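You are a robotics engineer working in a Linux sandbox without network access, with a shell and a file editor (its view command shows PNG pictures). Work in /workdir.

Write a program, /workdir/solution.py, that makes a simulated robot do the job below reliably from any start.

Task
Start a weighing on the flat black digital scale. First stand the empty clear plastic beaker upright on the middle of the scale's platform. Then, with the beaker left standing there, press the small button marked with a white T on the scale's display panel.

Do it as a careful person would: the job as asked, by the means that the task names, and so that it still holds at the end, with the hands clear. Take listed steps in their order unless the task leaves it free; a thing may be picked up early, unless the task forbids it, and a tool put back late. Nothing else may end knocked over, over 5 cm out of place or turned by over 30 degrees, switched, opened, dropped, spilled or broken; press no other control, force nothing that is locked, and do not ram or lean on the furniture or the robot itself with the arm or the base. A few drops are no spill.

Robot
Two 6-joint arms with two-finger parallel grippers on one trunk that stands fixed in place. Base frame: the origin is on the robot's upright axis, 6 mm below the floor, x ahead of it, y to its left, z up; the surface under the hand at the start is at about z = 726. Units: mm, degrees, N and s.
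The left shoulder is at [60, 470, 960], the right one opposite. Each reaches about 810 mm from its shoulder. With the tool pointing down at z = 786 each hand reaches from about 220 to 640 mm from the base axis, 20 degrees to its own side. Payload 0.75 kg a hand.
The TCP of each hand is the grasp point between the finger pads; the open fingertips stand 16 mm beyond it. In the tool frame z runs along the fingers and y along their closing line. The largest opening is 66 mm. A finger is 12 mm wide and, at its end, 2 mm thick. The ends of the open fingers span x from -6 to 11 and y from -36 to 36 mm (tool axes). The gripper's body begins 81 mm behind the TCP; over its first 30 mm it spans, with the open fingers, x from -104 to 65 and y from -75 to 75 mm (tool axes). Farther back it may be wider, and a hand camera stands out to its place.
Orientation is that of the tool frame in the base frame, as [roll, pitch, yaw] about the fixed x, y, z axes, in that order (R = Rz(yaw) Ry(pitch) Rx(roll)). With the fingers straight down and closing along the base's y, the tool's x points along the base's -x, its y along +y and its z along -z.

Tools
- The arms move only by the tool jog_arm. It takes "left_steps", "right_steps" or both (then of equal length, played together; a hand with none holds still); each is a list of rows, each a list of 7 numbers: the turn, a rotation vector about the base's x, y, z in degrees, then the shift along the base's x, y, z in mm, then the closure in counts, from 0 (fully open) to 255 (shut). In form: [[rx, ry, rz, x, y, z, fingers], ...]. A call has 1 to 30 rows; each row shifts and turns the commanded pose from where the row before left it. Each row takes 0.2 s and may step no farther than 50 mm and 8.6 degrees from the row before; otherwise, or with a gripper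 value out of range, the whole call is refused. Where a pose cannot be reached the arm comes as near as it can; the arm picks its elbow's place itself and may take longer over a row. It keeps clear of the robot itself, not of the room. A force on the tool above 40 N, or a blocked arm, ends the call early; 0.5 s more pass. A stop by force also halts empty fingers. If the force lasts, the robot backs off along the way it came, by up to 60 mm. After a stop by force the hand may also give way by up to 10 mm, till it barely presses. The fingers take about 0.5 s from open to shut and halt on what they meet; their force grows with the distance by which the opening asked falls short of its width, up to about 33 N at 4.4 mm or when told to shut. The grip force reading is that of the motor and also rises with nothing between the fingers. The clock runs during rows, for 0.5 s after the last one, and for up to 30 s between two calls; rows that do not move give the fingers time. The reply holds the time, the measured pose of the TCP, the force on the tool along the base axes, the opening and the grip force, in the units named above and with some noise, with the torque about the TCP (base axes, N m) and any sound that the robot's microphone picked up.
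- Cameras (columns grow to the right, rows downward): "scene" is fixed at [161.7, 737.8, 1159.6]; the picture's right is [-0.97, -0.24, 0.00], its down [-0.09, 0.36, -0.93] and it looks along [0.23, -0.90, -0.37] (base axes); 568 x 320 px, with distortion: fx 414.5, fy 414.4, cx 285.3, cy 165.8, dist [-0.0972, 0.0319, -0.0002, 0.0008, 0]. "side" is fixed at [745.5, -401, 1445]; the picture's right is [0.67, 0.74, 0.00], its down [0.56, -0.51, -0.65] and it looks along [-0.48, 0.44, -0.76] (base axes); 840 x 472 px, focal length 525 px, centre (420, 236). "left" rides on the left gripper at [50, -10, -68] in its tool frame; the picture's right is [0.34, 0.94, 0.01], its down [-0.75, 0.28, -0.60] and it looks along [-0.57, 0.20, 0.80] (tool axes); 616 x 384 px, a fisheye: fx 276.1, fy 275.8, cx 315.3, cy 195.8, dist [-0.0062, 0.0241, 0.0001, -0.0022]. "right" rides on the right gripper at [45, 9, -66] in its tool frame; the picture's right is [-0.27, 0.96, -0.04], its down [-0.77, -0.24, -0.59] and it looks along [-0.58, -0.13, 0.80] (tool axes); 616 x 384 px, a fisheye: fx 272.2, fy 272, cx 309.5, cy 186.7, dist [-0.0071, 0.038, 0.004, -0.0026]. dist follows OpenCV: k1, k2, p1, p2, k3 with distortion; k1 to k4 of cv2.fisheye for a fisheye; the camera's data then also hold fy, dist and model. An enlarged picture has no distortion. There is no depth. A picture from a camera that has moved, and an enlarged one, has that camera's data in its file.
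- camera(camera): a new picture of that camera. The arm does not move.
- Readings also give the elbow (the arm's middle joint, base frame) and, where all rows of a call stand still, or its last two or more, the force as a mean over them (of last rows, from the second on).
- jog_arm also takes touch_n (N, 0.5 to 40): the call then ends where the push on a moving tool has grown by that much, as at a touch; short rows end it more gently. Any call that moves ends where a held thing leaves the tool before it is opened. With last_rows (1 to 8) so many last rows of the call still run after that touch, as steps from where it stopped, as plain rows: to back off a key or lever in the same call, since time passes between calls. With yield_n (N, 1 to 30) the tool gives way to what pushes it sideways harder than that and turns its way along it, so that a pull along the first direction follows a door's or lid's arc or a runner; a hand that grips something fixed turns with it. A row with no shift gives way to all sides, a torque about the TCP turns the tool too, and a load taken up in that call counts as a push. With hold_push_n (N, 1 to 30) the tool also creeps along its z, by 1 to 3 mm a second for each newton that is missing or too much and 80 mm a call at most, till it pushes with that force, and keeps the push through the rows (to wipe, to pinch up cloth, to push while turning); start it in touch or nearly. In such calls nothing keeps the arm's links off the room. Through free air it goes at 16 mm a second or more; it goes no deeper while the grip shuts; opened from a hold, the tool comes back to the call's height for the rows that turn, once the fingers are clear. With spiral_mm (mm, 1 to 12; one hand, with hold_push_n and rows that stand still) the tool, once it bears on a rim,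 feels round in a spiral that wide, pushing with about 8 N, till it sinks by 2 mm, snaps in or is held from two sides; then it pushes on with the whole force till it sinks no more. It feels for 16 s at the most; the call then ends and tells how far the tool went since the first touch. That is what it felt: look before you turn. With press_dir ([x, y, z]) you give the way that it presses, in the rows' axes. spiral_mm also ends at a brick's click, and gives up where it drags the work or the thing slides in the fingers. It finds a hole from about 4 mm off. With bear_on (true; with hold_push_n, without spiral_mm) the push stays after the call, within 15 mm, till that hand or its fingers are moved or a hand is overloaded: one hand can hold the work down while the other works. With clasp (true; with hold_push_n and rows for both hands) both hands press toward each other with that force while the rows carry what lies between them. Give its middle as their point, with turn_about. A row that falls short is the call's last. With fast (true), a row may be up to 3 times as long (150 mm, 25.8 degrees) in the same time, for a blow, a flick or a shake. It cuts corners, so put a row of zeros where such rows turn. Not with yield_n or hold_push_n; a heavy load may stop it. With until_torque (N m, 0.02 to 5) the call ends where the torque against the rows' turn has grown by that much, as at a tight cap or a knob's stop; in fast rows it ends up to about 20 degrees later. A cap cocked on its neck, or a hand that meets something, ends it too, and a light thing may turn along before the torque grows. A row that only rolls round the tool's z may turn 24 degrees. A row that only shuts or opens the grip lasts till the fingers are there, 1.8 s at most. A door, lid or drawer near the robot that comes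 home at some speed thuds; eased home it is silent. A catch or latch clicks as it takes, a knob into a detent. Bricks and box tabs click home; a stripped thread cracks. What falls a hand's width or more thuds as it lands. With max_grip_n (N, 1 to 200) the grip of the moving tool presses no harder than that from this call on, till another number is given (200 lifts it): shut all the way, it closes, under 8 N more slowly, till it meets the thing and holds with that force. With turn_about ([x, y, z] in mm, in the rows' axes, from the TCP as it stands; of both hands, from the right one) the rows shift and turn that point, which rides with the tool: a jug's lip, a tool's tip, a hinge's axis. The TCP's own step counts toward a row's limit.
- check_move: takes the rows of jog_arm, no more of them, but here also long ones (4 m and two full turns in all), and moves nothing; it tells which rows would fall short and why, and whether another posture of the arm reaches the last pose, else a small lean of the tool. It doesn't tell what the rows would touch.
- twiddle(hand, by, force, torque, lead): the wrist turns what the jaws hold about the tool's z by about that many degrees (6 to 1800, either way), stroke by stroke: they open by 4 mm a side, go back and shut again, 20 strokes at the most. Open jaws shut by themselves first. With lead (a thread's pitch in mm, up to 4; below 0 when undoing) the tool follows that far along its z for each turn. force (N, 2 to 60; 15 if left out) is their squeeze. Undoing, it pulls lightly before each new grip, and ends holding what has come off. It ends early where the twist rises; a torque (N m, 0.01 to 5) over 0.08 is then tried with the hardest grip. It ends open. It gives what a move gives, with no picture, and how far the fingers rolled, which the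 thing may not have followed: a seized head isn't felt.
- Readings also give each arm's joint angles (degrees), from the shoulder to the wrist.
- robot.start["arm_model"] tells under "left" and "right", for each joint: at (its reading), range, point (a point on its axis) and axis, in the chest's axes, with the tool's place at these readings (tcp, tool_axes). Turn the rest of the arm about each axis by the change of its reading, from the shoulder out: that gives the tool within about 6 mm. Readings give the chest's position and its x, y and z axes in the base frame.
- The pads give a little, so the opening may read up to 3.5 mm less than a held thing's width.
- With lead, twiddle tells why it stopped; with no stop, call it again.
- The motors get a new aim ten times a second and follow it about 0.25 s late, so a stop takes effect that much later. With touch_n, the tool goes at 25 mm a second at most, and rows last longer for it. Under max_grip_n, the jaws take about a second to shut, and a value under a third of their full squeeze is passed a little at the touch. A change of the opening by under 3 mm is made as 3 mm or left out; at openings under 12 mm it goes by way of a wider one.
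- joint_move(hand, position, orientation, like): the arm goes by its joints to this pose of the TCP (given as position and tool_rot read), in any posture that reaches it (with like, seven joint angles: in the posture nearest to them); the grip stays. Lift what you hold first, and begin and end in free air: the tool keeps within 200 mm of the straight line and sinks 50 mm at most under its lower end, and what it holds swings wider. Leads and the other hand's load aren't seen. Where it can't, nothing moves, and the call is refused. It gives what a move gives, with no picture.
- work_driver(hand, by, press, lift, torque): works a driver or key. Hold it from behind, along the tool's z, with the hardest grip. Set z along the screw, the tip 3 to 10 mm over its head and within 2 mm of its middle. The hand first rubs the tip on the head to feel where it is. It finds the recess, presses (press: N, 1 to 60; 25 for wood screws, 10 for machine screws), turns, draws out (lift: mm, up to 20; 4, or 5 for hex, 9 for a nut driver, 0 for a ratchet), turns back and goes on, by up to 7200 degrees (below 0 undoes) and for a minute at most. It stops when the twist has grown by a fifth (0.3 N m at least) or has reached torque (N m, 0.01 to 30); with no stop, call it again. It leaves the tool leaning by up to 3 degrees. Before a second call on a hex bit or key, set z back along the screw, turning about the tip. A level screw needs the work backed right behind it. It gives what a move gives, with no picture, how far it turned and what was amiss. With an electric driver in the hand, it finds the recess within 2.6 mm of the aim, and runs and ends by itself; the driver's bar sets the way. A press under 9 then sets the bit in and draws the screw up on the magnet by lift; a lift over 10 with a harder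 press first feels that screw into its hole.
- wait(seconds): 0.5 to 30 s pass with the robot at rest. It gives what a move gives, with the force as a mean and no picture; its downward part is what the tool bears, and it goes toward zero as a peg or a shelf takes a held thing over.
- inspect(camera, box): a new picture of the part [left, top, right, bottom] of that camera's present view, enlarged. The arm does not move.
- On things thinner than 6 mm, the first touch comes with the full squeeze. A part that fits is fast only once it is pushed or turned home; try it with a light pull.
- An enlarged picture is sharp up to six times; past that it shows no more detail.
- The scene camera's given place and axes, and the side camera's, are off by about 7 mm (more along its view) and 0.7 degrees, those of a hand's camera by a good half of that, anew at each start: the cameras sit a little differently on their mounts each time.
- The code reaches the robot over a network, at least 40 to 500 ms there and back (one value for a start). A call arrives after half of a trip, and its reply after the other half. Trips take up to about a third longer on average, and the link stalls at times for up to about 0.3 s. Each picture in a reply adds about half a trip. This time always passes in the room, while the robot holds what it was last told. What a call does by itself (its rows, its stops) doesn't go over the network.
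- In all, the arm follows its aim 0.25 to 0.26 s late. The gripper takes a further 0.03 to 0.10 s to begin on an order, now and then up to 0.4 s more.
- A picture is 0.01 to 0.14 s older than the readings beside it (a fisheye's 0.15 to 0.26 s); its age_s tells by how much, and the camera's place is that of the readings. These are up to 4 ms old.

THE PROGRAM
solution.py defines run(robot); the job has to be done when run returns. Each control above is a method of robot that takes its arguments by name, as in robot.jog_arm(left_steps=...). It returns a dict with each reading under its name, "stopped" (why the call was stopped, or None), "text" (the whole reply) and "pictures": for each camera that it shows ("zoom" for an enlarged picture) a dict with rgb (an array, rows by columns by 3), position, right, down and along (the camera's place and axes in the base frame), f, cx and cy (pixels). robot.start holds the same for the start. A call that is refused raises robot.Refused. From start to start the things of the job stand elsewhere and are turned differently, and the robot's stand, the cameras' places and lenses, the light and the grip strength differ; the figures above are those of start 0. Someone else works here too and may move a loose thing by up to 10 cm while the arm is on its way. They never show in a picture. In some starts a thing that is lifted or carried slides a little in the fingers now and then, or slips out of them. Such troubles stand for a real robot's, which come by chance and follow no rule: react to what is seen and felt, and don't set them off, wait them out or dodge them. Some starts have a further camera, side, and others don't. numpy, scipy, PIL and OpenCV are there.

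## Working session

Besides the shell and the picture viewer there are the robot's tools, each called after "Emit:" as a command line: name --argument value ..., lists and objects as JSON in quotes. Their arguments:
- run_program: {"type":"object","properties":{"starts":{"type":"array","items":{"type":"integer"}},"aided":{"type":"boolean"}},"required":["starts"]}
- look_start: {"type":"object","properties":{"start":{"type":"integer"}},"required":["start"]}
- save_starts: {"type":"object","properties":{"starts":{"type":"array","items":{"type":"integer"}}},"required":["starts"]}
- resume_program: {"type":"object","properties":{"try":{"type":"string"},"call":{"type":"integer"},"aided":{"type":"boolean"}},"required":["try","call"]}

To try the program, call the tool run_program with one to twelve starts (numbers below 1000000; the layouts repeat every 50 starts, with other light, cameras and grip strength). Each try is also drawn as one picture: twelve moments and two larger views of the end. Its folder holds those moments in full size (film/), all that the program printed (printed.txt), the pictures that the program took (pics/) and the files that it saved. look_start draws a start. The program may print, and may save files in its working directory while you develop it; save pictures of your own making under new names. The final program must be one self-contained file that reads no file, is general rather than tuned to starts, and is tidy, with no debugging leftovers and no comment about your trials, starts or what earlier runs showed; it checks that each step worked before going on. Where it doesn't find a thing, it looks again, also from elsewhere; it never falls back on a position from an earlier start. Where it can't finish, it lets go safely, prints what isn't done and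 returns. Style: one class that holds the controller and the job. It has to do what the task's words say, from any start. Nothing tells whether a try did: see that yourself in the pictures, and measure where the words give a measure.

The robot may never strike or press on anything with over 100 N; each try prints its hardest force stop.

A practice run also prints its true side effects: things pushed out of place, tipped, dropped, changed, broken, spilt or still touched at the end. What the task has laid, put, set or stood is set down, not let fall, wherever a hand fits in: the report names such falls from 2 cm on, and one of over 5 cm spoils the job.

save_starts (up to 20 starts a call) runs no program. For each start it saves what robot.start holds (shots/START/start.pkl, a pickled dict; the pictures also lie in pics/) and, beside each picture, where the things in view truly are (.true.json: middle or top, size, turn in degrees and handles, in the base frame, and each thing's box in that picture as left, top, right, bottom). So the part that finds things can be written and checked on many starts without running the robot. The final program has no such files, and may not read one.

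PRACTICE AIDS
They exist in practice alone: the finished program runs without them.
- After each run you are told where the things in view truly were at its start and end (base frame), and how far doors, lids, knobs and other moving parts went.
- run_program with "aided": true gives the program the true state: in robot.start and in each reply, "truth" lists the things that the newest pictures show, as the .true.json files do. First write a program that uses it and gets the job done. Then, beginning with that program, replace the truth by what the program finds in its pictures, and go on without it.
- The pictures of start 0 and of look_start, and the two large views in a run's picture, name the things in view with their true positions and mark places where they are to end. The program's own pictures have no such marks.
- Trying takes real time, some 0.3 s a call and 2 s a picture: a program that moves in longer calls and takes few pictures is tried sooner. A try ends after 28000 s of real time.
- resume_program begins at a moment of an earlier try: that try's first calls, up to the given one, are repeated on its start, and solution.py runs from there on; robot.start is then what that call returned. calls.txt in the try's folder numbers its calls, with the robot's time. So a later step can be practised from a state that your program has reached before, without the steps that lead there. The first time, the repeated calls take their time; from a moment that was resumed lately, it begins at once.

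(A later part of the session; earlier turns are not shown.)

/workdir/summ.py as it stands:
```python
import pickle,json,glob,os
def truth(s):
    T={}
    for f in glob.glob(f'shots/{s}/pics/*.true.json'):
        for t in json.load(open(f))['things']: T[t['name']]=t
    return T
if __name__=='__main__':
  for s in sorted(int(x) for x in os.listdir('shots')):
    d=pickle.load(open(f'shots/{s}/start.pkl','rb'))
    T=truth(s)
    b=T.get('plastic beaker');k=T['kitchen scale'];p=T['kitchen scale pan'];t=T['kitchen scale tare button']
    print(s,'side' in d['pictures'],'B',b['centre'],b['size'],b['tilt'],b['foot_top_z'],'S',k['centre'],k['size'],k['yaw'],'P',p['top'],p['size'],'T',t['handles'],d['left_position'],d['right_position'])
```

View /workdir/pics/m_left.png

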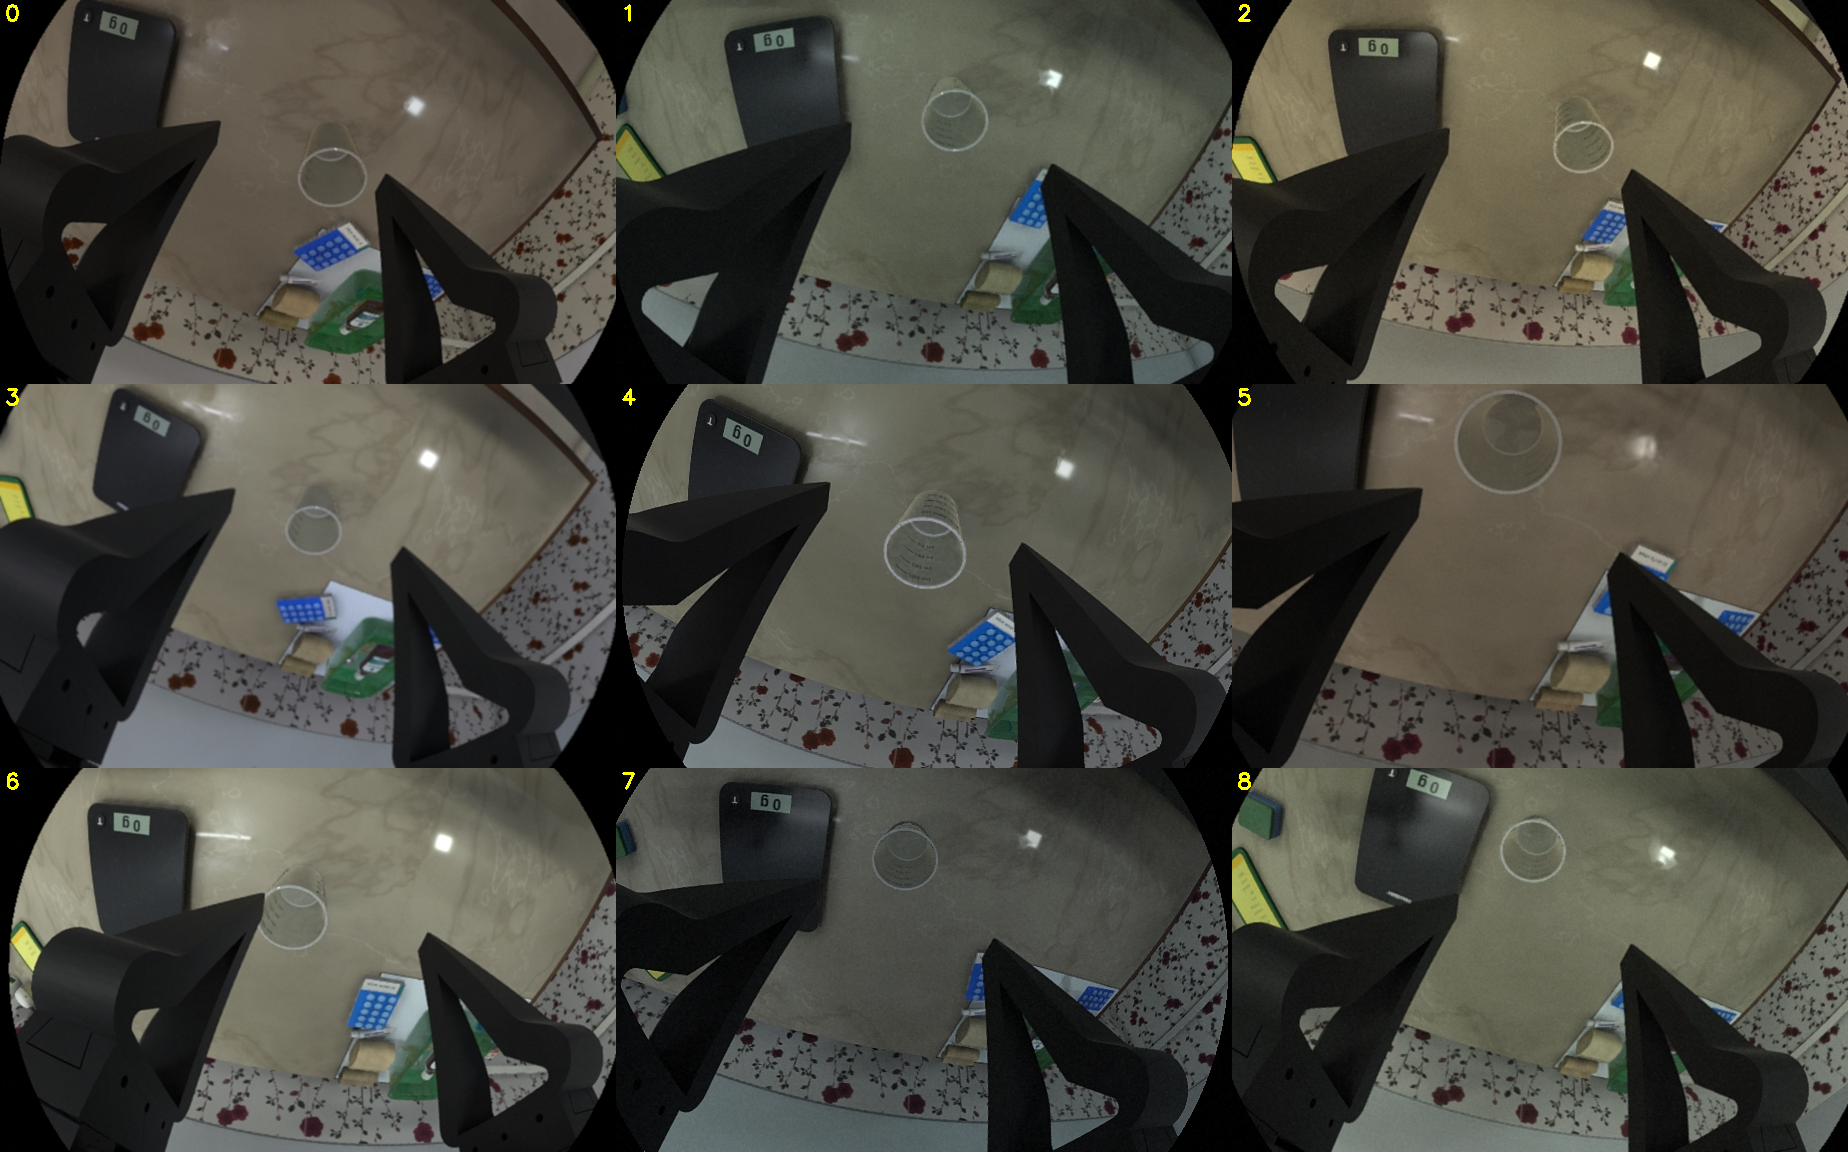

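View /workdir/pics/m_right.png

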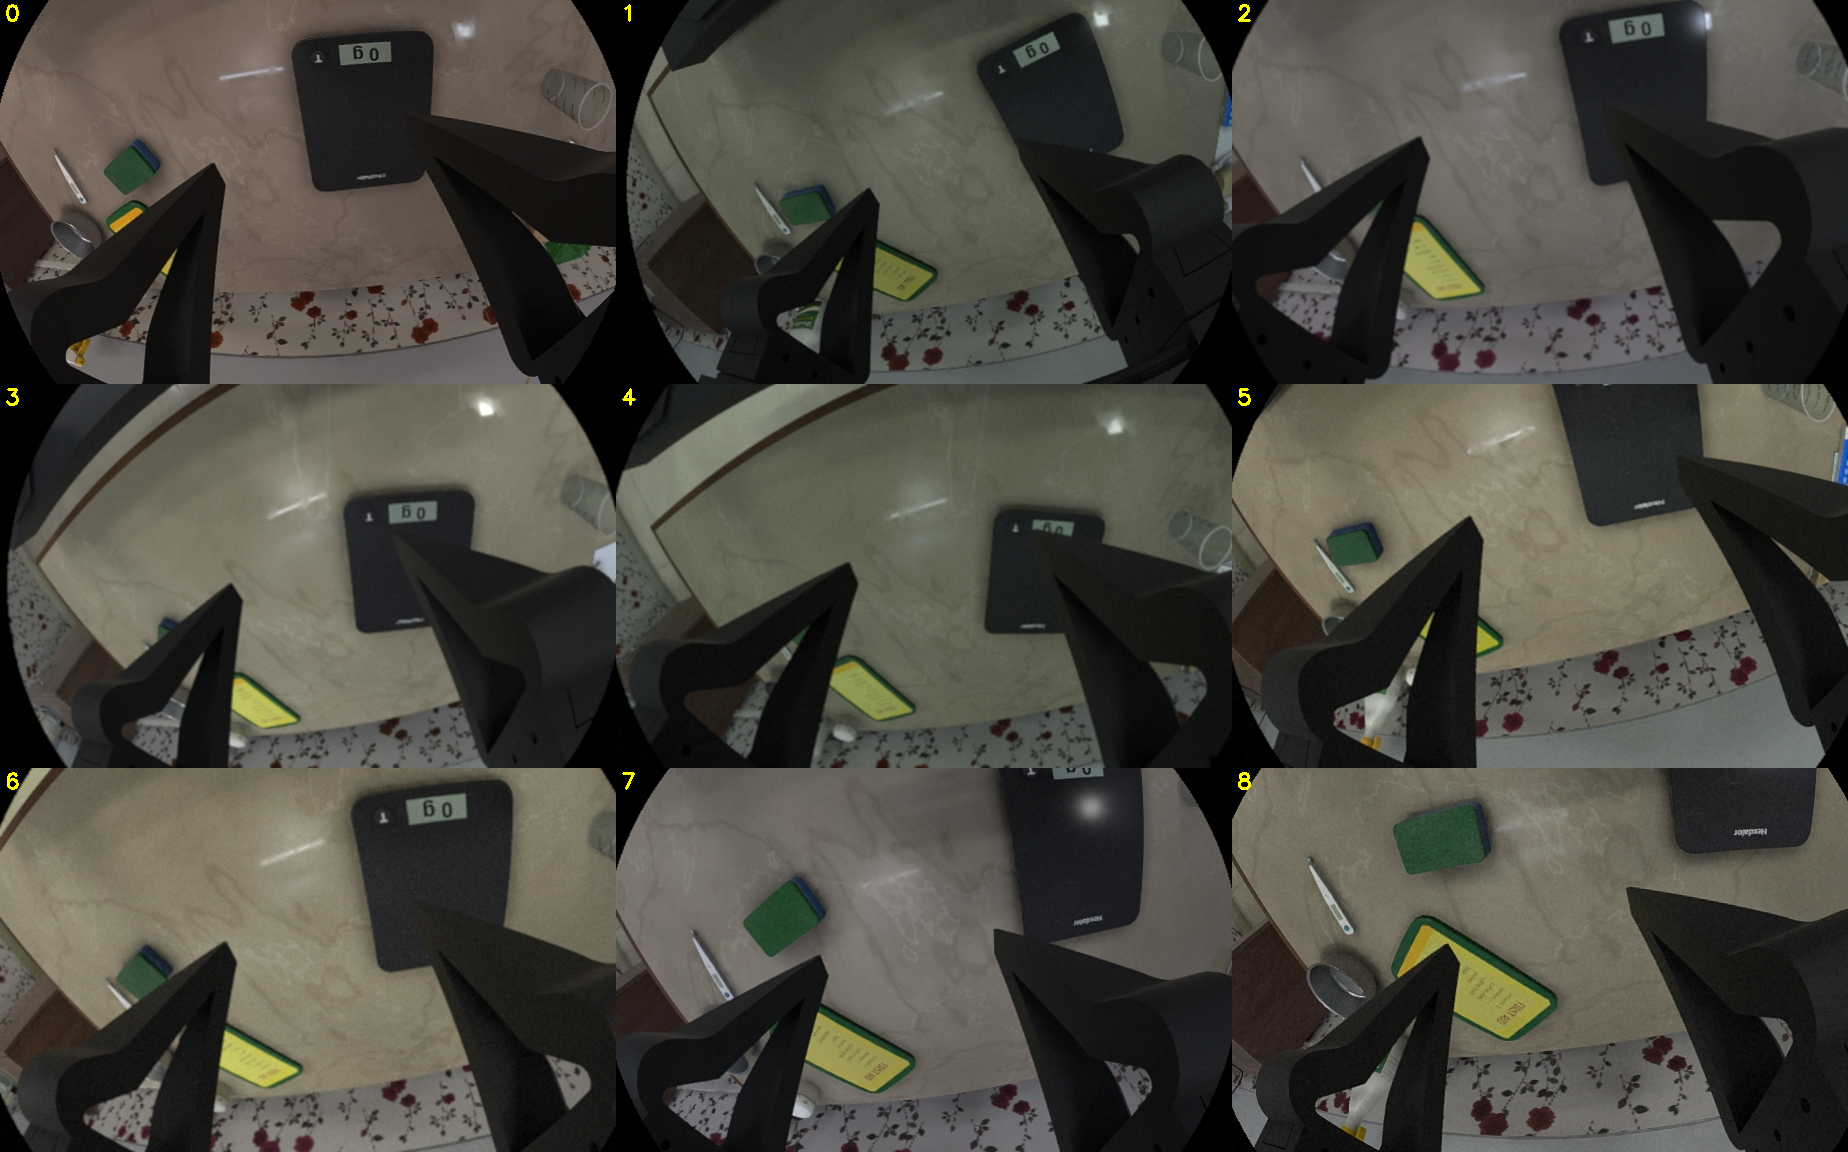

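View /workdir/pics/m_scene.png

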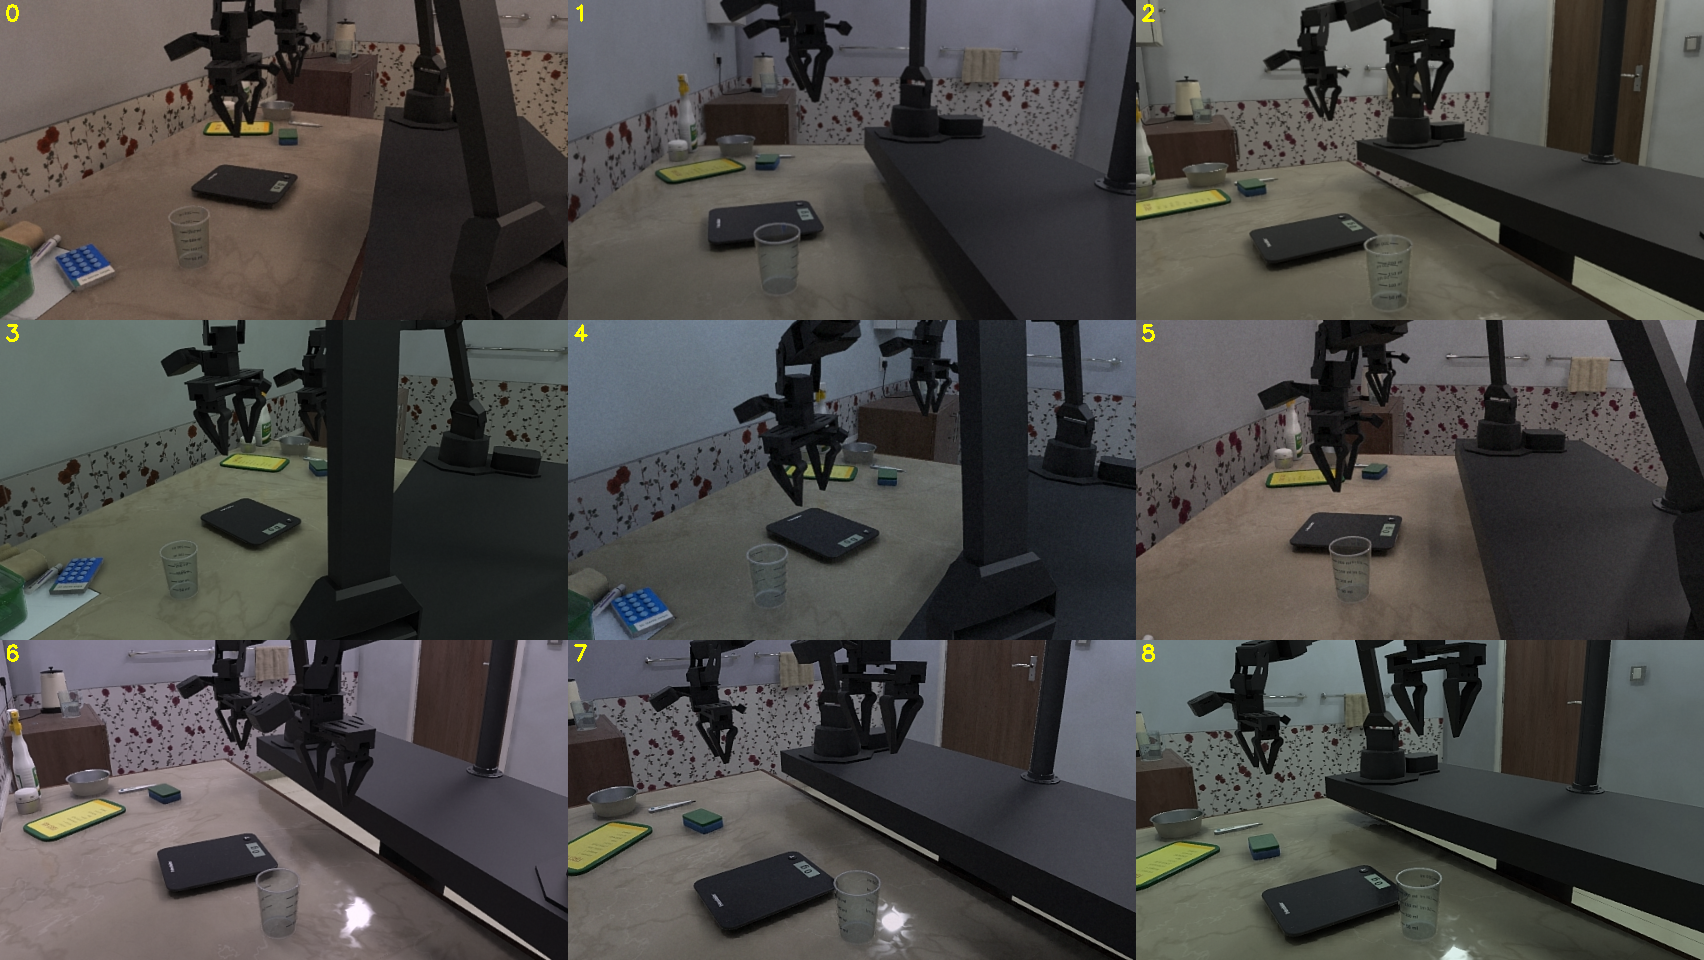

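View /workdir/pics/m_side.png

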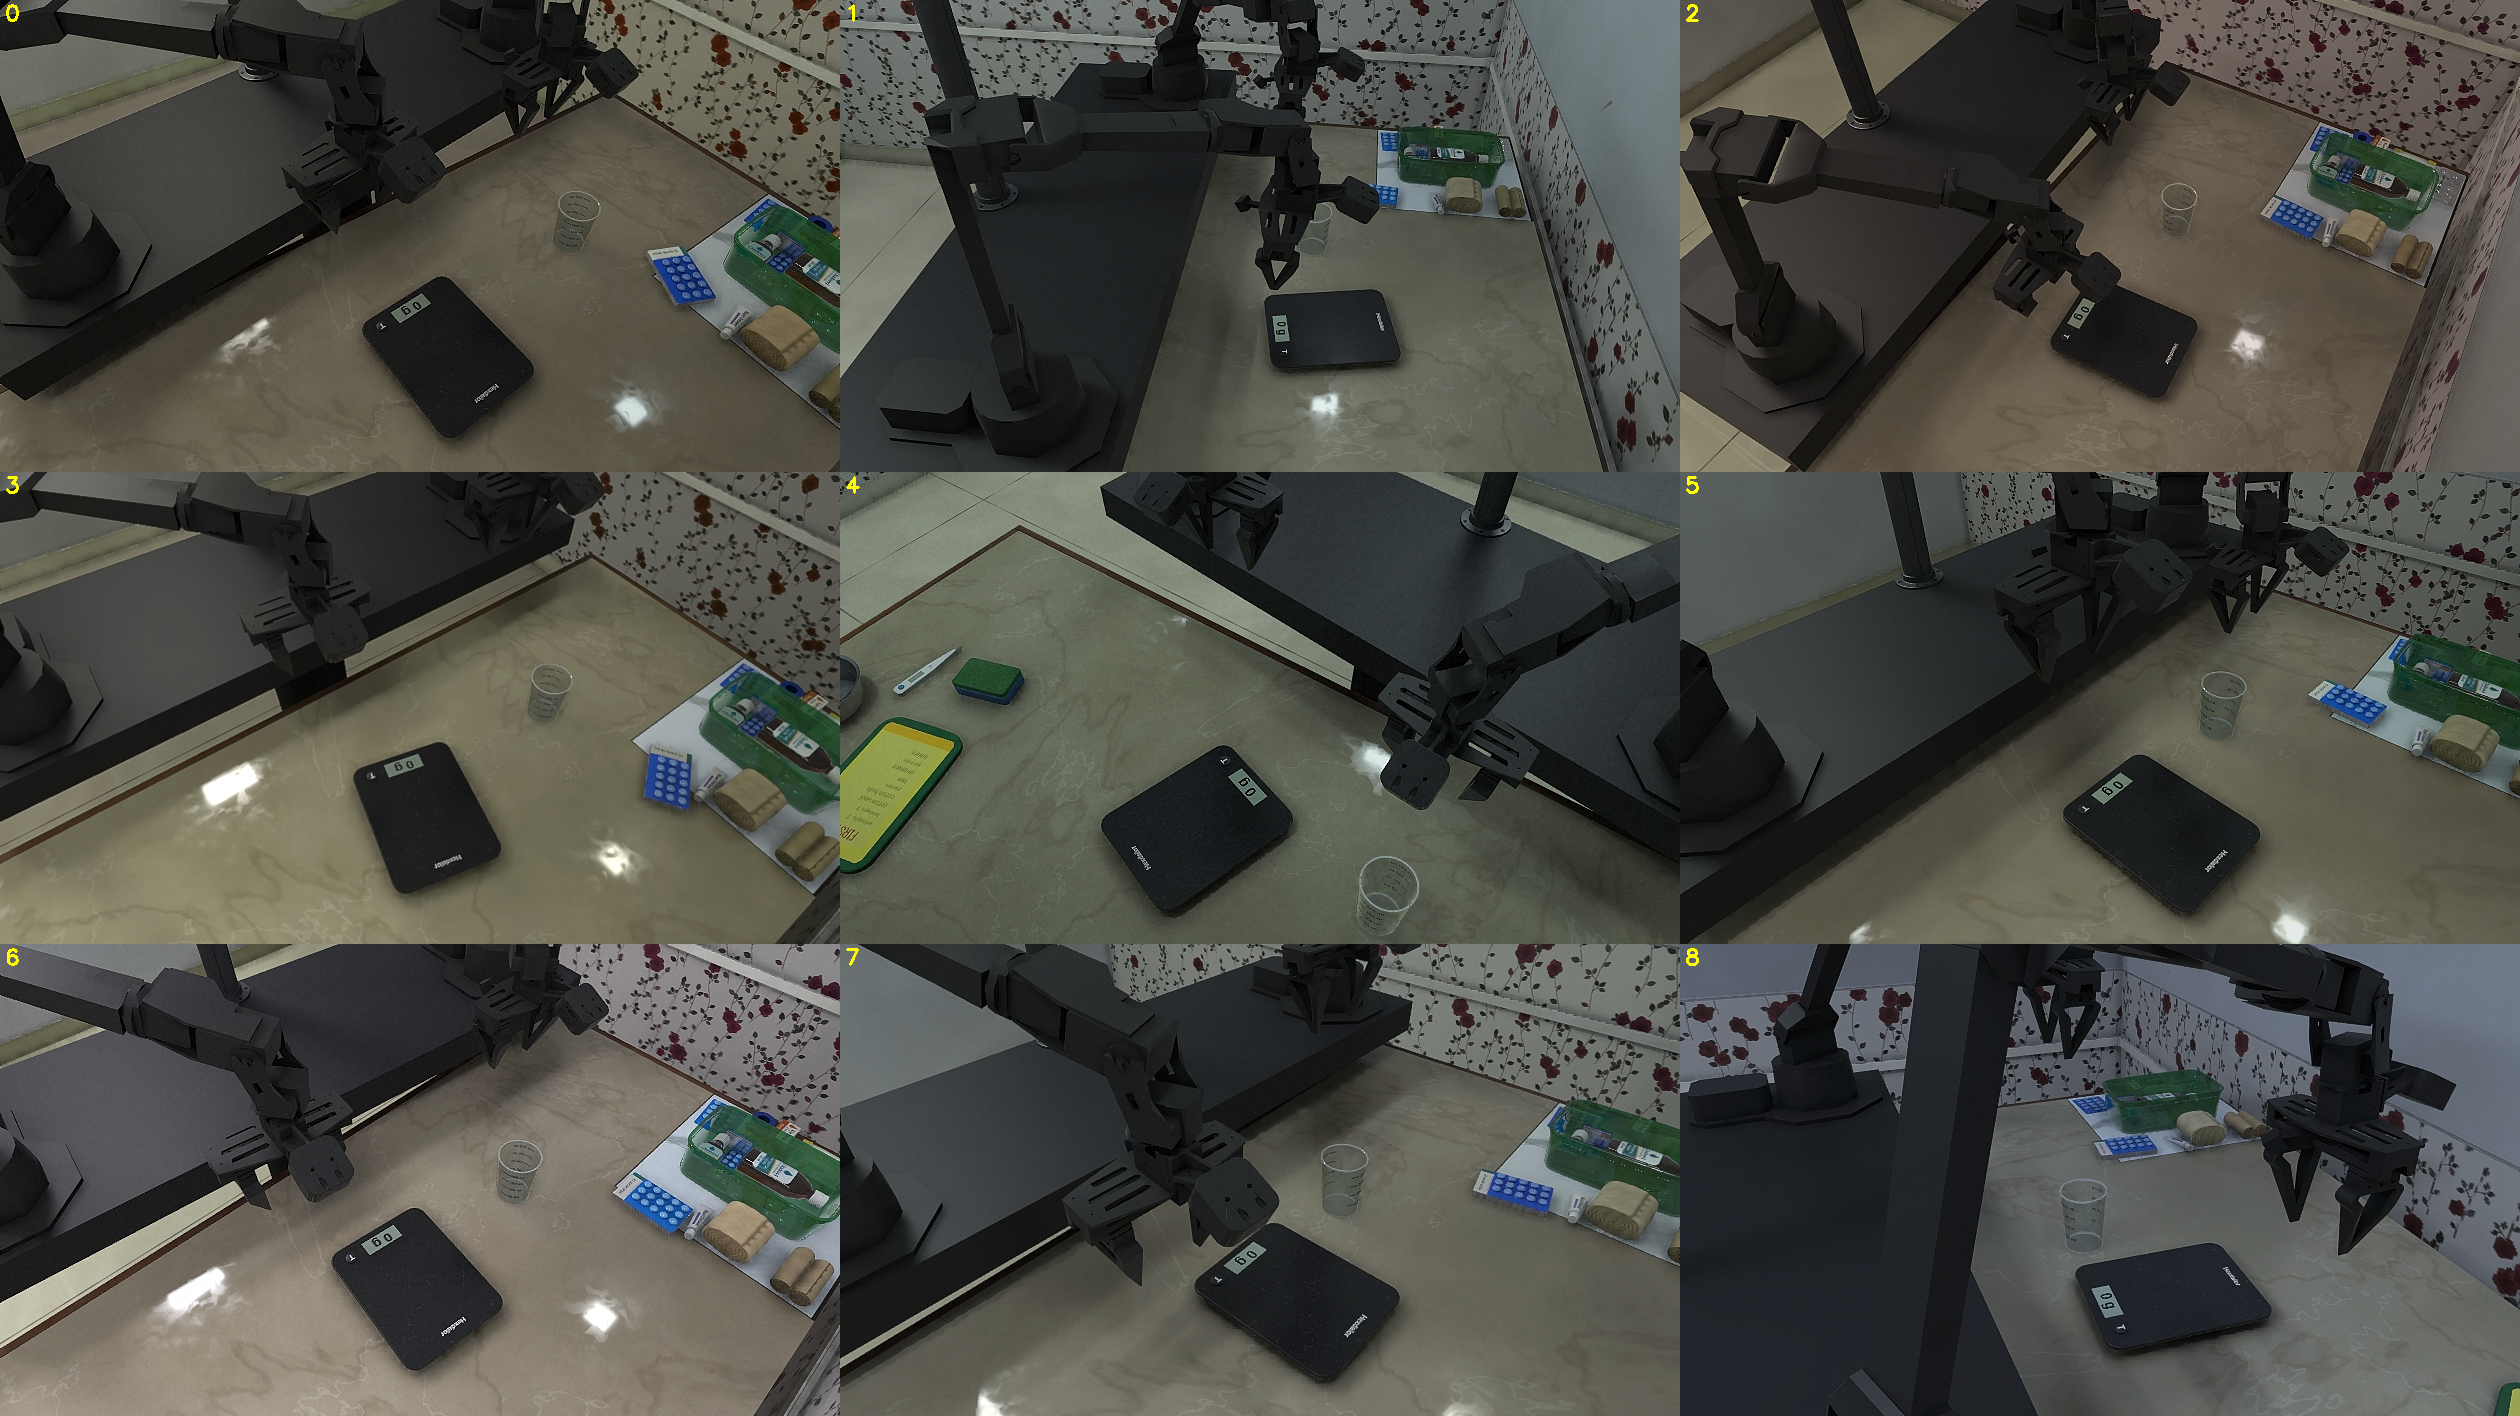

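```bash
cd /workdir; cat > solution.py <<'E'
import numpy as np, pickle, time
from scipy.spatial.transform import Rotation as Ro
def run(robot):
    r=robot.start
    T={t['name']:t for t in r['truth']} if isinstance(r['truth'],list) else r['truth']
    print(type(r['truth']), list(T)[:20])
    log=[]
    def proj(p,P):
        d=np.array(P)-p['position']
        return p['cx']+p['f']*(d@p['right'])/(d@p['along']),p['cy']+p['f']*(d@p['down'])/(d@p['along'])
    b=T['plastic beaker']['centre']; t=T['kitchen scale tare button']['centre']
    for cam,P,h in (('scene',b,45),('side',b,45),('side',t,45),('side',T['kitchen scale']['centre'],100),('scene',t,30)):
        u,v=proj(r['pictures'][cam],P)
        q=robot.inspect(camera=cam,box=[int(u-h),int(v-h),int(u+h),int(v+h)]); log.append(q)
        print(q['text'], {k:{a:(x.shape if a=='rgb' else x) for a,x in p.items()} for k,p in q['pictures'].items()})
    q=robot.inspect(camera='right',box=[280,10,450,200]); log.append(q)
    print(q['text'], {k:{a:(x.shape if a=='rgb' else x) for a,x in p.items()} for k,p in q['pictures'].items()})
    q=robot.inspect(camera='left',box=[180,90,420,230]); log.append(q)
    q=robot.jog_arm(right_steps=[[0,0,0,0,10,-20,0]]*4); log.append(q)
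    print(q['text'],list(q),list(q['pictures']))
    q=robot.jog_arm(right_steps=[[0,0,0,0,0,0,255]]*4); log.append(q)
    print(q['text'],list(q),list(q['pictures']))
    q=robot.camera(camera='right'); log.append(q)
    print(q['text'],list(q),list(q['pictures']))
    q=robot.wait(seconds=1); log.append(q)
    print(q['text'],list(q),list(q['pictures']))
    q=robot.check_move(left_steps=[[0,0,0,100,-300,-100,0]])
    print(q)
    pickle.dump(log,open('log.pkl','wb'))
E
```

```text
(no output)
```

Emit:
run_program --starts '[0]' --aided true

```text
start 0: the program ran to its end; ended at 6 s after 12 calls; force stops 0; side effects: none; picture: runs/003_start0/film.png
truly, at the start (base frame, mm): plastic beaker middle [471.0, 189.0, 772.0], turned -151.0 degrees; kitchen scale pan top [502.0, -124.0, 744.0], turned -95.0 degrees; kitchen scale tare button middle [394.0, -170.0, 745.0], slid to -0.0 (shut 0.0, open 2.0); kitchen scale middle [484.0, -122.0, 735.0], turned -95.0 degrees; plaster pack middle [643.0, 264.0, 732.0], turned -122.0 degrees; tablet strip middle [652.0, 257.0, 740.0], turned -122.0 degrees; left bench drawer middle [408.0, 208.0, 597.0], slid to 0.0 (shut 0.0, open 330.0); sponge middle [474.0, -496.0, 741.0]; tube cap middle [749.0, 212.0, 737.0], turned -1.0 degrees; ointment tube middle [750.0, 251.0, 732.0], turned -1.0 degrees
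truly, at the end (base frame, mm): plastic beaker middle [471.0, 189.0, 772.0], turned -151.0 degrees; kitchen scale pan top [502.0, -124.0, 744.0], turned -95.0 degrees; kitchen scale tare button middle [394.0, -170.0, 745.0], slid to -0.0 (shut 0.0, open 2.0); kitchen scale middle [484.0, -122.0, 735.0], turned -95.0 degrees; plaster pack middle [643.0, 264.0, 732.0], turned -122.0 degrees; tablet strip middle [652.0, 257.0, 740.0], turned -122.0 degrees; left bench drawer middle [408.0, 208.0, 597.0], slid to 0.0 (shut 0.0, open 330.0); sponge middle [474.0, -496.0, 741.0]; tube cap middle [749.0, 212.0, 737.0], turned -1.0 degrees; ointment tube middle [750.0, 251.0, 732.0], turned -1.0 degrees
truly, parts that move: kitchen scale tare button slides from 0 (shut) to 2 (open) mm: -0 at the start, -0 to -0 on the way, -0 at the end; left bench drawer slides from 0 (shut) to 330 (open) mm: 0 at the start, 0 to 0 on the way, 0 at the end
th: 0.0
right_grasp_force: 23.1
right_joint angles: [46.4, 24.0, 0.0, 82.7, -0.2, 73.5, 46.2]
right_elbow: [182.1, -342.1, 1210.1]
chest position: [-0.1, 0.0, 960.1]
chest axes: [[1.0, 0.0, 0.0], [0.0, 1.0, 0.0], [0.0, 0.0, 1.0]] ['stopped', 'text', 'time', 'left_position', 'left_tool_rot', 'left_force', 'left_mean force', 'left_moment', 'left_width', 'left_grasp_force', 'left_joint angles', 'left_elbow', 'right_position', 'right_tool_rot', 'right_force', 'right_mean force', 'right_moment', 'right_width', 'right_grasp_force', 'right_joint angles', 'right_elbow', 'chest position', 'chest axes', 'truth', 'pictures'] []
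{'stopped': None, 'text': 'left hand would fall short: row 1 (row 1: the arm is stretched; short by 208.0 mm and 0.0 degrees; no clear posture reaches the last pose from here)', 'left hand would fall short': 'row 1 (row 1: the arm is stretched; short by 208.0 mm and 0.0 degrees; no clear posture reaches the last pose from here)', 'truth': [{'name': 'plastic beaker', 'centre': [471.0, 189.0, 772.0], 'size': [68.0, 66.0, 92.0], 'yaw': -151.0, 'tilt': 0, 'foot_top_z': [726.0, 819.0]}, {'name': 'kitchen scale pan', 'top': [502.0, -124.0, 744.0], 'size': [146.0, 140.0], 'yaw': -95.0}, {'name': 'kitchen scale tare button', 'centre': [394.0, -170.0, 745.0], 'handles': [[394.0, -170.0, 747.0]], 'moves': 'slides', 'axis': [0.0, 0.0, -1.0], 'now': -0.0, 'shut_open': [0.0, 2.0]}, {'name': 'kitchen scale', 'centre': [484.0, -122.0, 735.0], 'size': [170.0, 220.0, 18.0], 'yaw': -95.0, 'tilt': 0, 'foot_top_z': [726.0, 744.0]}, {'name': 'plaster pack', 'centre': [643.0, 264.0, 732.0], 'size': [66.0, 110.0, 11.0], 'yaw': -122.0, 'tilt': 0, 'foot_top_z': [726.0, 737.0]}, {'name': 'tablet strip', 'centre': [652.0, 257.0, 740.0], 'size': [67.0, 89.0, 5.0], 'yaw': -122.0, 'tilt': 0, 'foot_top_z': [737.0, 743.0]}, {'name': 'left bench drawer', 'centre': [408.0, 208.0, 597.0], 'handles': [[201.0, 233.0, 621.0]], 'moves': 'slides', 'axis': [-0.99, 0.12, 0.0], 'now': 0.0, 'shut_open': [0.0, 330.0]}, {'name': 'sponge', 'centre': [474.0, -496.0, 741.0], 'corners': [[512.0, -532.0, 751.0], [488.0, -445.0, 751.0], [435.0, -459.0, 731.0], [459.0, -546.0, 751.0]], 'top_z': 754.0}, {'name': 'tube cap', 'centre': [749.0, 212.0, 737.0], 'size': [13.0, 13.0, 12.0], 'yaw': -1.0, 'tilt': 83, 'foot_top_z': [730.0, 745.0]}, {'name': 'ointment tube', 'centre': [750.0, 251.0, 732.0], 'size': [25.0, 17.0, 83.0],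 'yaw': -1.0, 'tilt': 83, 'foot_top_z': [718.0, 746.0]}], 'pictures': {}}
```

```bash
cd /workdir; ls -R runs/003_start0 | head -60; cat runs/003_start0/calls.txt; grep -v -E "^(left_|chest|right_(elbow|moment|joint))" runs/003_start0/printed.txt | cut -c1-600 | head -70; grep -E "^chest axes" runs/003_start0/printed.txt | cut -c60-700 | sed -n '1p;6p;8p'
```

```text
runs/003_start0:
calls.txt
film
film.png
log.pkl
pics
printed.txt
solution.py

runs/003_start0/film:
00_0s.png
01_0s.png
02_0s.png
03_6s.png
04_6s.png
05_6s.png
06_6s.png
07_6s.png
08_6s.png
09_6s.png
10_6s.png
11_6s.png

runs/003_start0/pics:
000_left.json
000_left.png
000_right.json
000_right.png
000_scene.json
000_scene.png
000_side.json
000_side.png
001_zoom.json
001_zoom.png
002_zoom.json
002_zoom.png
003_zoom.json
003_zoom.png
004_zoom.json
004_zoom.png
005_zoom.json
005_zoom.png
006_zoom.json
006_zoom.png
007_zoom.json
007_zoom.png
010_right.json
010_right.png
1 0.1 s inspect
2 0.3 s inspect
3 0.4 s inspect
4 0.6 s inspect
5 0.8 s inspect
6 1.0 s inspect
7 1.1 s inspect
8 2.6 s jog_arm
9 4.4 s jog_arm
10 4.5 s camera
11 6.1 s wait
12 6.2 s check_move
<class 'list'> ['plastic beaker', 'kitchen scale pan', 'kitchen scale tare button', 'kitchen scale', 'plaster pack', 'tablet strip', 'left bench drawer', 'sponge', 'tube cap', 'ointment tube']
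3.45 times; it has an f, cx and cy of its own {'zoom': {'position': array([ 161.7,  737.8, 1159.6]), 'right': array([-0.9698, -0.2439,  0.    ]), 'down': array([-0.0897,  0.3565, -0.93  ]), 'along': array([ 0.2268, -0.9019, -0.3676]), 'f': 1428.7, 'cx': 628.4, 'cy': -121.8, 'age_s': 0.033, 'rgb': (319, 568, 3)}}
5.24 times; it has an f, cx and cy of its own {'zoom': {'position': array([ 745.5, -401. , 1445. ]), 'right': array([0.67  , 0.7424, 0.    ]), 'down': array([ 0.5636, -0.5087, -0.6509]), 'along': array([-0.4832,  0.4361, -0.7592]), 'f': 2752.6, 'cx': -356.2, 'cy': 288.4, 'age_s': 0.035, 'rgb': (472, 840, 3)}}
5.24 times; it has an f, cx and cy of its own {'zoom': {'position': array([ 745.5, -401. , 1445. ]), 'right': array([0.67  , 0.7424, 0.    ]), 'down': array([ 0.5636, -0.5087, -0.6509]), 'along': array([-0.4832,  0.4361, -0.7592]), 'f': 2752.6, 'cx': 640.3, 'cy': -241.2, 'age_s': 0.019, 'rgb': (472, 840, 3)}}
2.36 times; it has an f, cx and cy of its own {'zoom': {'position': array([ 745.5, -401. , 1445. ]), 'right': array([0.67  , 0.7424, 0.    ]), 'down': array([ 0.5636, -0.5087, -0.6509]), 'along': array([-0.4832,  0.4361, -0.7592]), 'f': 1238.7, 'cx': 370.4, 'cy': -35.4, 'age_s': 0.023, 'rgb': (472, 840, 3)}}
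5.30 times; it has an f, cx and cy of its own {'zoom': {'position': array([ 161.7,  737.8, 1159.6]), 'right': array([-0.9698, -0.2439,  0.    ]), 'down': array([-0.0897,  0.3565, -0.93  ]), 'along': array([ 0.2268, -0.9019, -0.3676]), 'f': 2197.5, 'cx': 296.3, 'cy': 73.4, 'age_s': 0.045, 'rgb': (319, 568, 3)}}
2.54 times; it has an f, cx and cy of its own {'zoom': {'position': array([ 336.5, -164.5, 1065.4]), 'right': array([0.2675, 0.9633, 0.0238]), 'down': array([ 0.7752, -0.2298,  0.5885]), 'along': array([ 0.5723, -0.139 , -0.8081]), 'f': 691.3, 'cx': 121.6, 'cy': 578.7, 'age_s': 0.204, 'rgb': (616, 616, 3)}}
time: 2.6
right_position: [380.5, -134.7, 926.3]
right_tool_rot: [180.0, 0.1, -179.8]
right_force: [2.7, 3.1, 6.7]
right_width: 66.0
right_grasp_force: 0.0
right joints allow a turn about the tool's z of: [120.0, -220.0]
time: 4.4
right_position: [379.9, -134.9, 923.8]
right_tool_rot: [-179.8, 0.1, -179.8]
right_force: [-3.4, -4.5, 1.7]
right_mean force: [-0.78, -1.48, 3.75]
right_width: 0.0
right_grasp_force: 23.7
right joints allow a turn about the tool's z of: [120.0, -220.0]
taken ['stopped', 'text', 'taken', 'truth', 'pictures'] ['right']
time: 6.1
right_position: [379.9, -134.9, 923.8]
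right_tool_rot: [-179.8, 0.1, -179.8]
right_force: [-3.3, -4.4, 1.6]
right_mean force: [-3.66, -4.36, 2.06]
right_width: 0.0
right_grasp_force: 23.1
{'stopped': None, 'text': 'left hand would fall short: row 1 (row 1: the arm is stretched; short by 208.0 mm and 0.0 degrees; no clear posture reaches the last pose from here)', 'left hand would fall short': 'row 1 (row 1: the arm is stretched; short by 208.0 mm and 0.0 degrees; no clear posture reaches the last pose from here)', 'truth': [{'name': 'plastic beaker', 'centre': [471.0, 189.0, 772.0], 'size': [68.0, 66.0, 92.0], 'yaw': -151.0, 'tilt': 0, 'foot_top_z': [726.0, 819.0]}, {'name': 'kitchen scale pan', 'top': [502.0, -124.0, 744.0], 'size': [146.0, 140.0], 'yaw': -95.0}, {'name': 'kit
.0]] ['stopped', 'text', 'time', 'left_position', 'left_tool_rot', 'left_force', 'left_moment', 'left_width', 'left_grasp_force', 'left_joint angles', 'left_elbow', 'right_position', 'right_tool_rot', 'right_force', 'right_moment', 'right_width', 'right_grasp_force', 'right_joint angles', 'right_elbow', "right joints allow a turn about the tool's z of", 'chest position', 'chest axes', 'truth', 'pictures'] []
```

```bash
cd /workdir; cat > tile.py <<'E'
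import sys,cv2,numpy as np
def tile(ims,cols,out,h=None):
    if h: ims=[cv2.resize(i,(int(i.shape[1]*h/i.shape[0]),h),interpolation=cv2.INTER_AREA) for i in ims]
    H=max(i.shape[0] for i in ims);W=max(i.shape[1] for i in ims)
    ims=[cv2.copyMakeBorder(i,0,H-i.shape[0],0,W-i.shape[1],0) for i in ims]
    while len(ims)%cols: ims.append(ims[0]*0)
    cv2.imwrite(out,np.vstack([np.hstack(ims[i:i+cols]) for i in range(0,len(ims),cols)]))
if __name__=='__main__':
    tile([cv2.imread(f) for f in sys.argv[4:]],int(sys.argv[2]),sys.argv[1],int(sys.argv[3]))
E
python3 tile.py pics/t.png 3 400 runs/003_start0/pics/00[1-7]_zoom.png runs/003_start0/pics/010_right.png
```

```text
(no output)
```

View /workdir/pics/t.png

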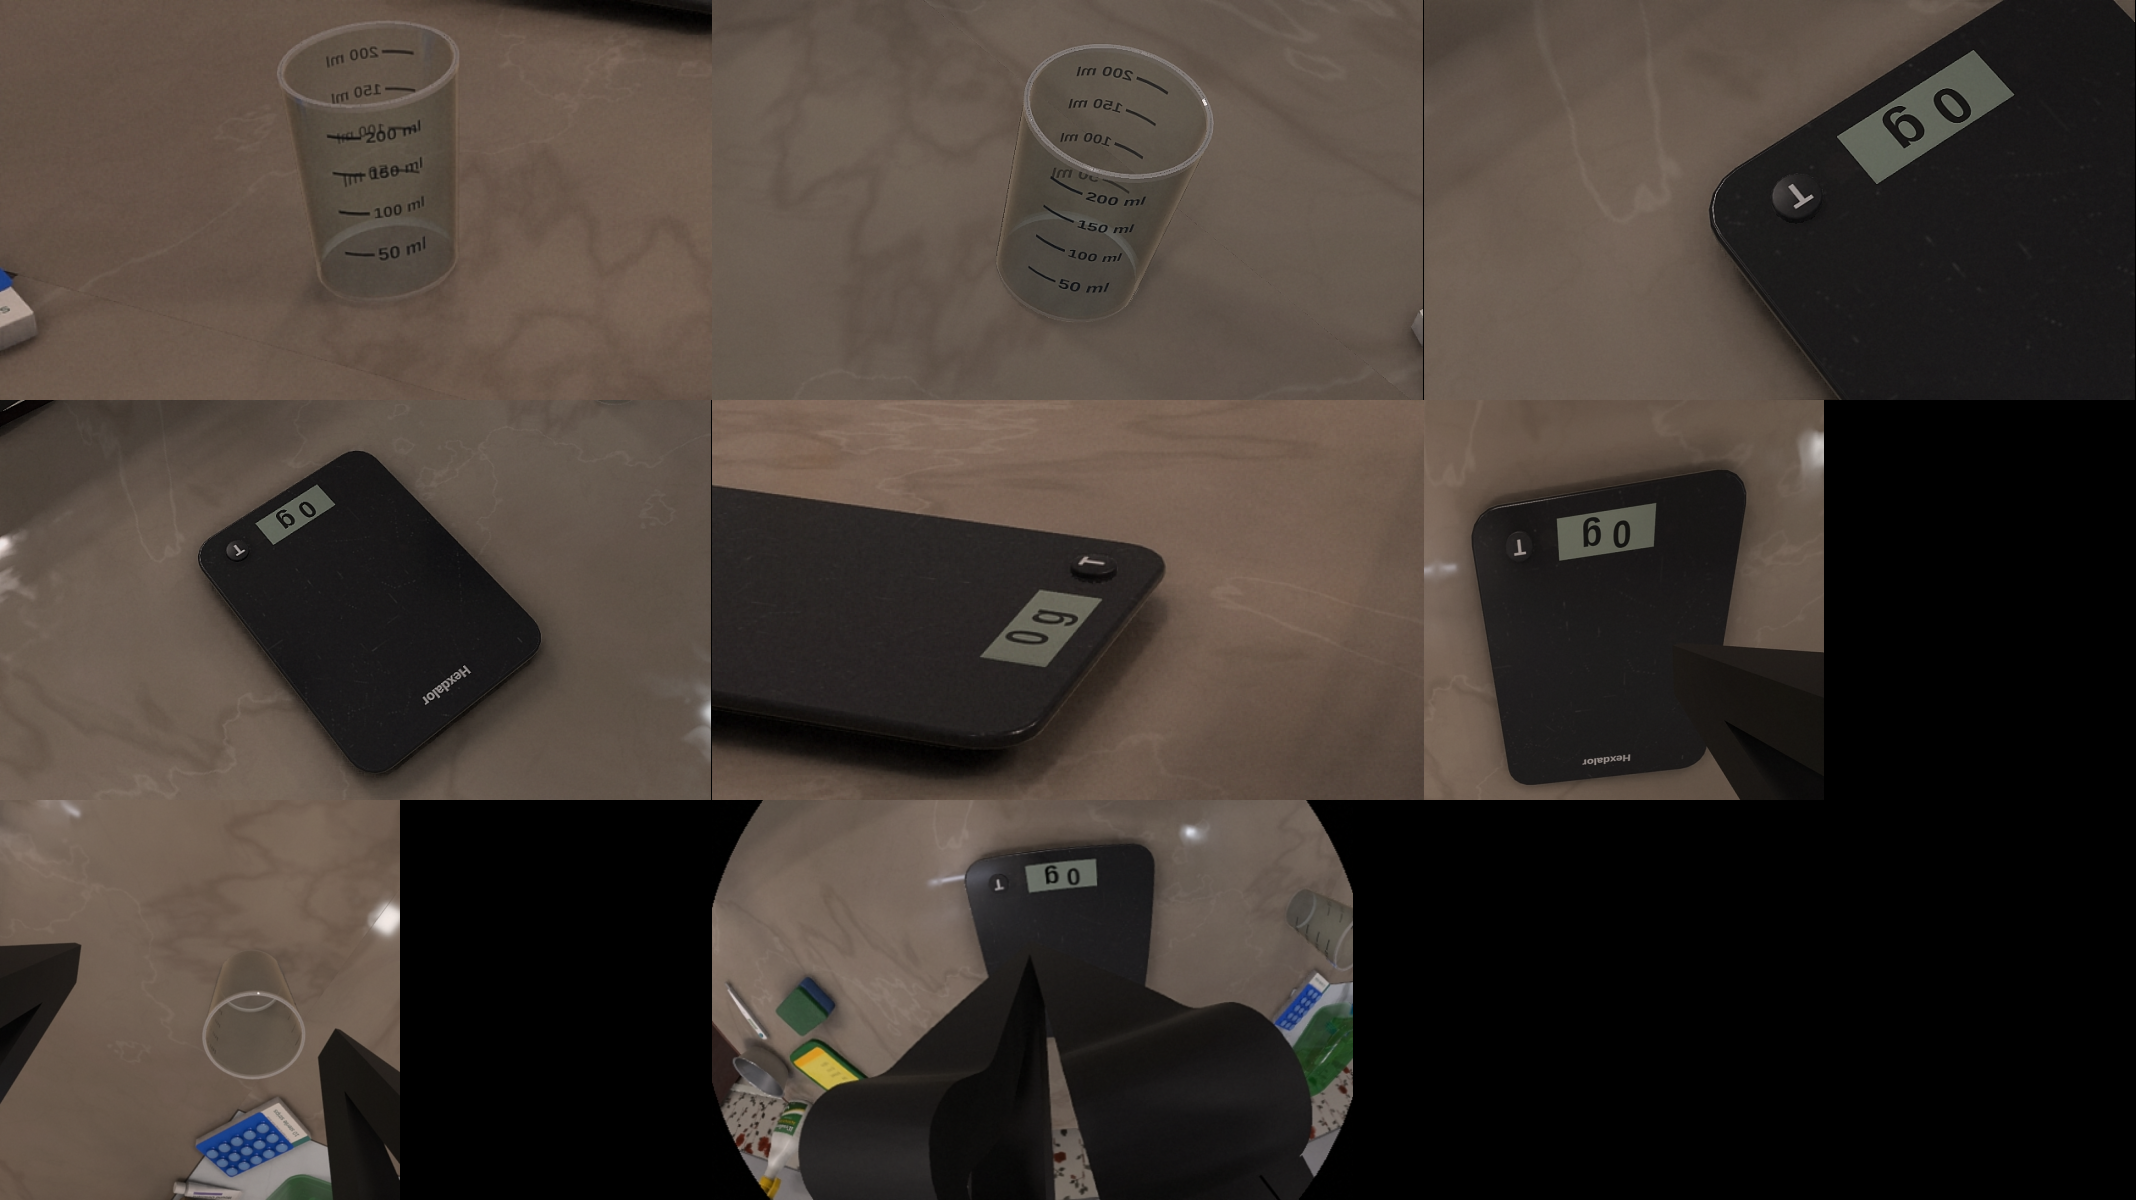

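```bash
cd /workdir; cat > camlib.py <<'E'
import numpy as np, cv2
from scipy.spatial.transform import Rotation as Ro
def axes(p):
    M=np.array([p['right'],p['down'],p['along']],float).T
    u,_,v=np.linalg.svd(M); return u@v
def pix(p,X):
    X=np.asarray(X,float); x,y,z=X[...,0],X[...,1],X[...,2]
    m=p.get('model'); d=p.get('dist')
    if m=='fisheye':
        r=np.hypot(x,y)+1e-9; t=np.arctan2(r,z); t2=t*t
        s=t*(1+t2*(d[0]+t2*(d[1]+t2*(d[2]+t2*d[3]))))/r; a,b=x*s,y*s
    else:
        a,b=x/z,y/z
        if d is not None:
            r2=a*a+b*b; k=1+r2*(d[0]+r2*(d[1]+r2*d[4]))
            a,b=a*k+2*d[2]*a*b+d[3]*(r2+2*a*a),b*k+d[2]*(r2+2*b*b)+2*d[3]*a*b
    return np.stack([p['cx']+p['f']*a,p['cy']+p.get('fy',p['f'])*b],-1)
def proj(p,P): return pix(p,(np.asarray(P,float)-p['position'])@axes(p))
def sample(img,uv):
    uv=uv.astype(np.float32); return cv2.remap(img,uv[...,0],uv[...,1],cv2.INTER_LINEAR)
E
cat > m1.py <<'E'
from camlib import *
import pickle
log=pickle.load(open('runs/003_start0/log.pkl','rb'))
out=[]
for i in (3,5):
    p=log[i]['pictures']['zoom']
    a=np.radians(-95); R=np.array([[np.cos(a),-np.sin(a),0],[np.sin(a),np.cos(a),0],[0,0,1]])
    u,v=np.meshgrid(np.arange(-120,120,.25),np.arange(140,-140,-.25))
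    P=np.stack([u,v,0*u],-1)@R.T+[484,-122,744]
    im=sample(p['rgb'],proj(p,P))[...,::-1]
    im=(255*(im/255.)**.5).astype(np.uint8).copy()
    out.append(im)
cv2.imwrite('pics/t.png',np.hstack(out))
E
python3 m1.py
python3 - <<'E'
import sys; sys.path.insert(0,'/workdir')
import os; os.chdir('/workdir')
from summ import truth
import numpy as np
A=[];B=[]
for s in range(38):
    T=truth(s);k=T['kitchen scale'];a=np.radians(k['yaw']);R=np.array([[np.cos(a),-np.sin(a),0],[np.sin(a),np.cos(a),0],[0,0,1]])
    A.append((np.array(T['kitchen scale tare button']['handles'][0])-k['centre'])@R);B.append((np.array(T['kitchen scale pan']['top'])-k['centre'])@R)
print(np.mean(A,0),np.std(A,0),np.mean(B,0),np.std(B,0))
E
```

```text
[ 55.09407583 -85.94553844  11.55263158] [0.61077547 0.48933401 0.4972222 ] [-0.02248113 17.9661914   9.        ] [0.37320721 0.3201459  0.        ]
```

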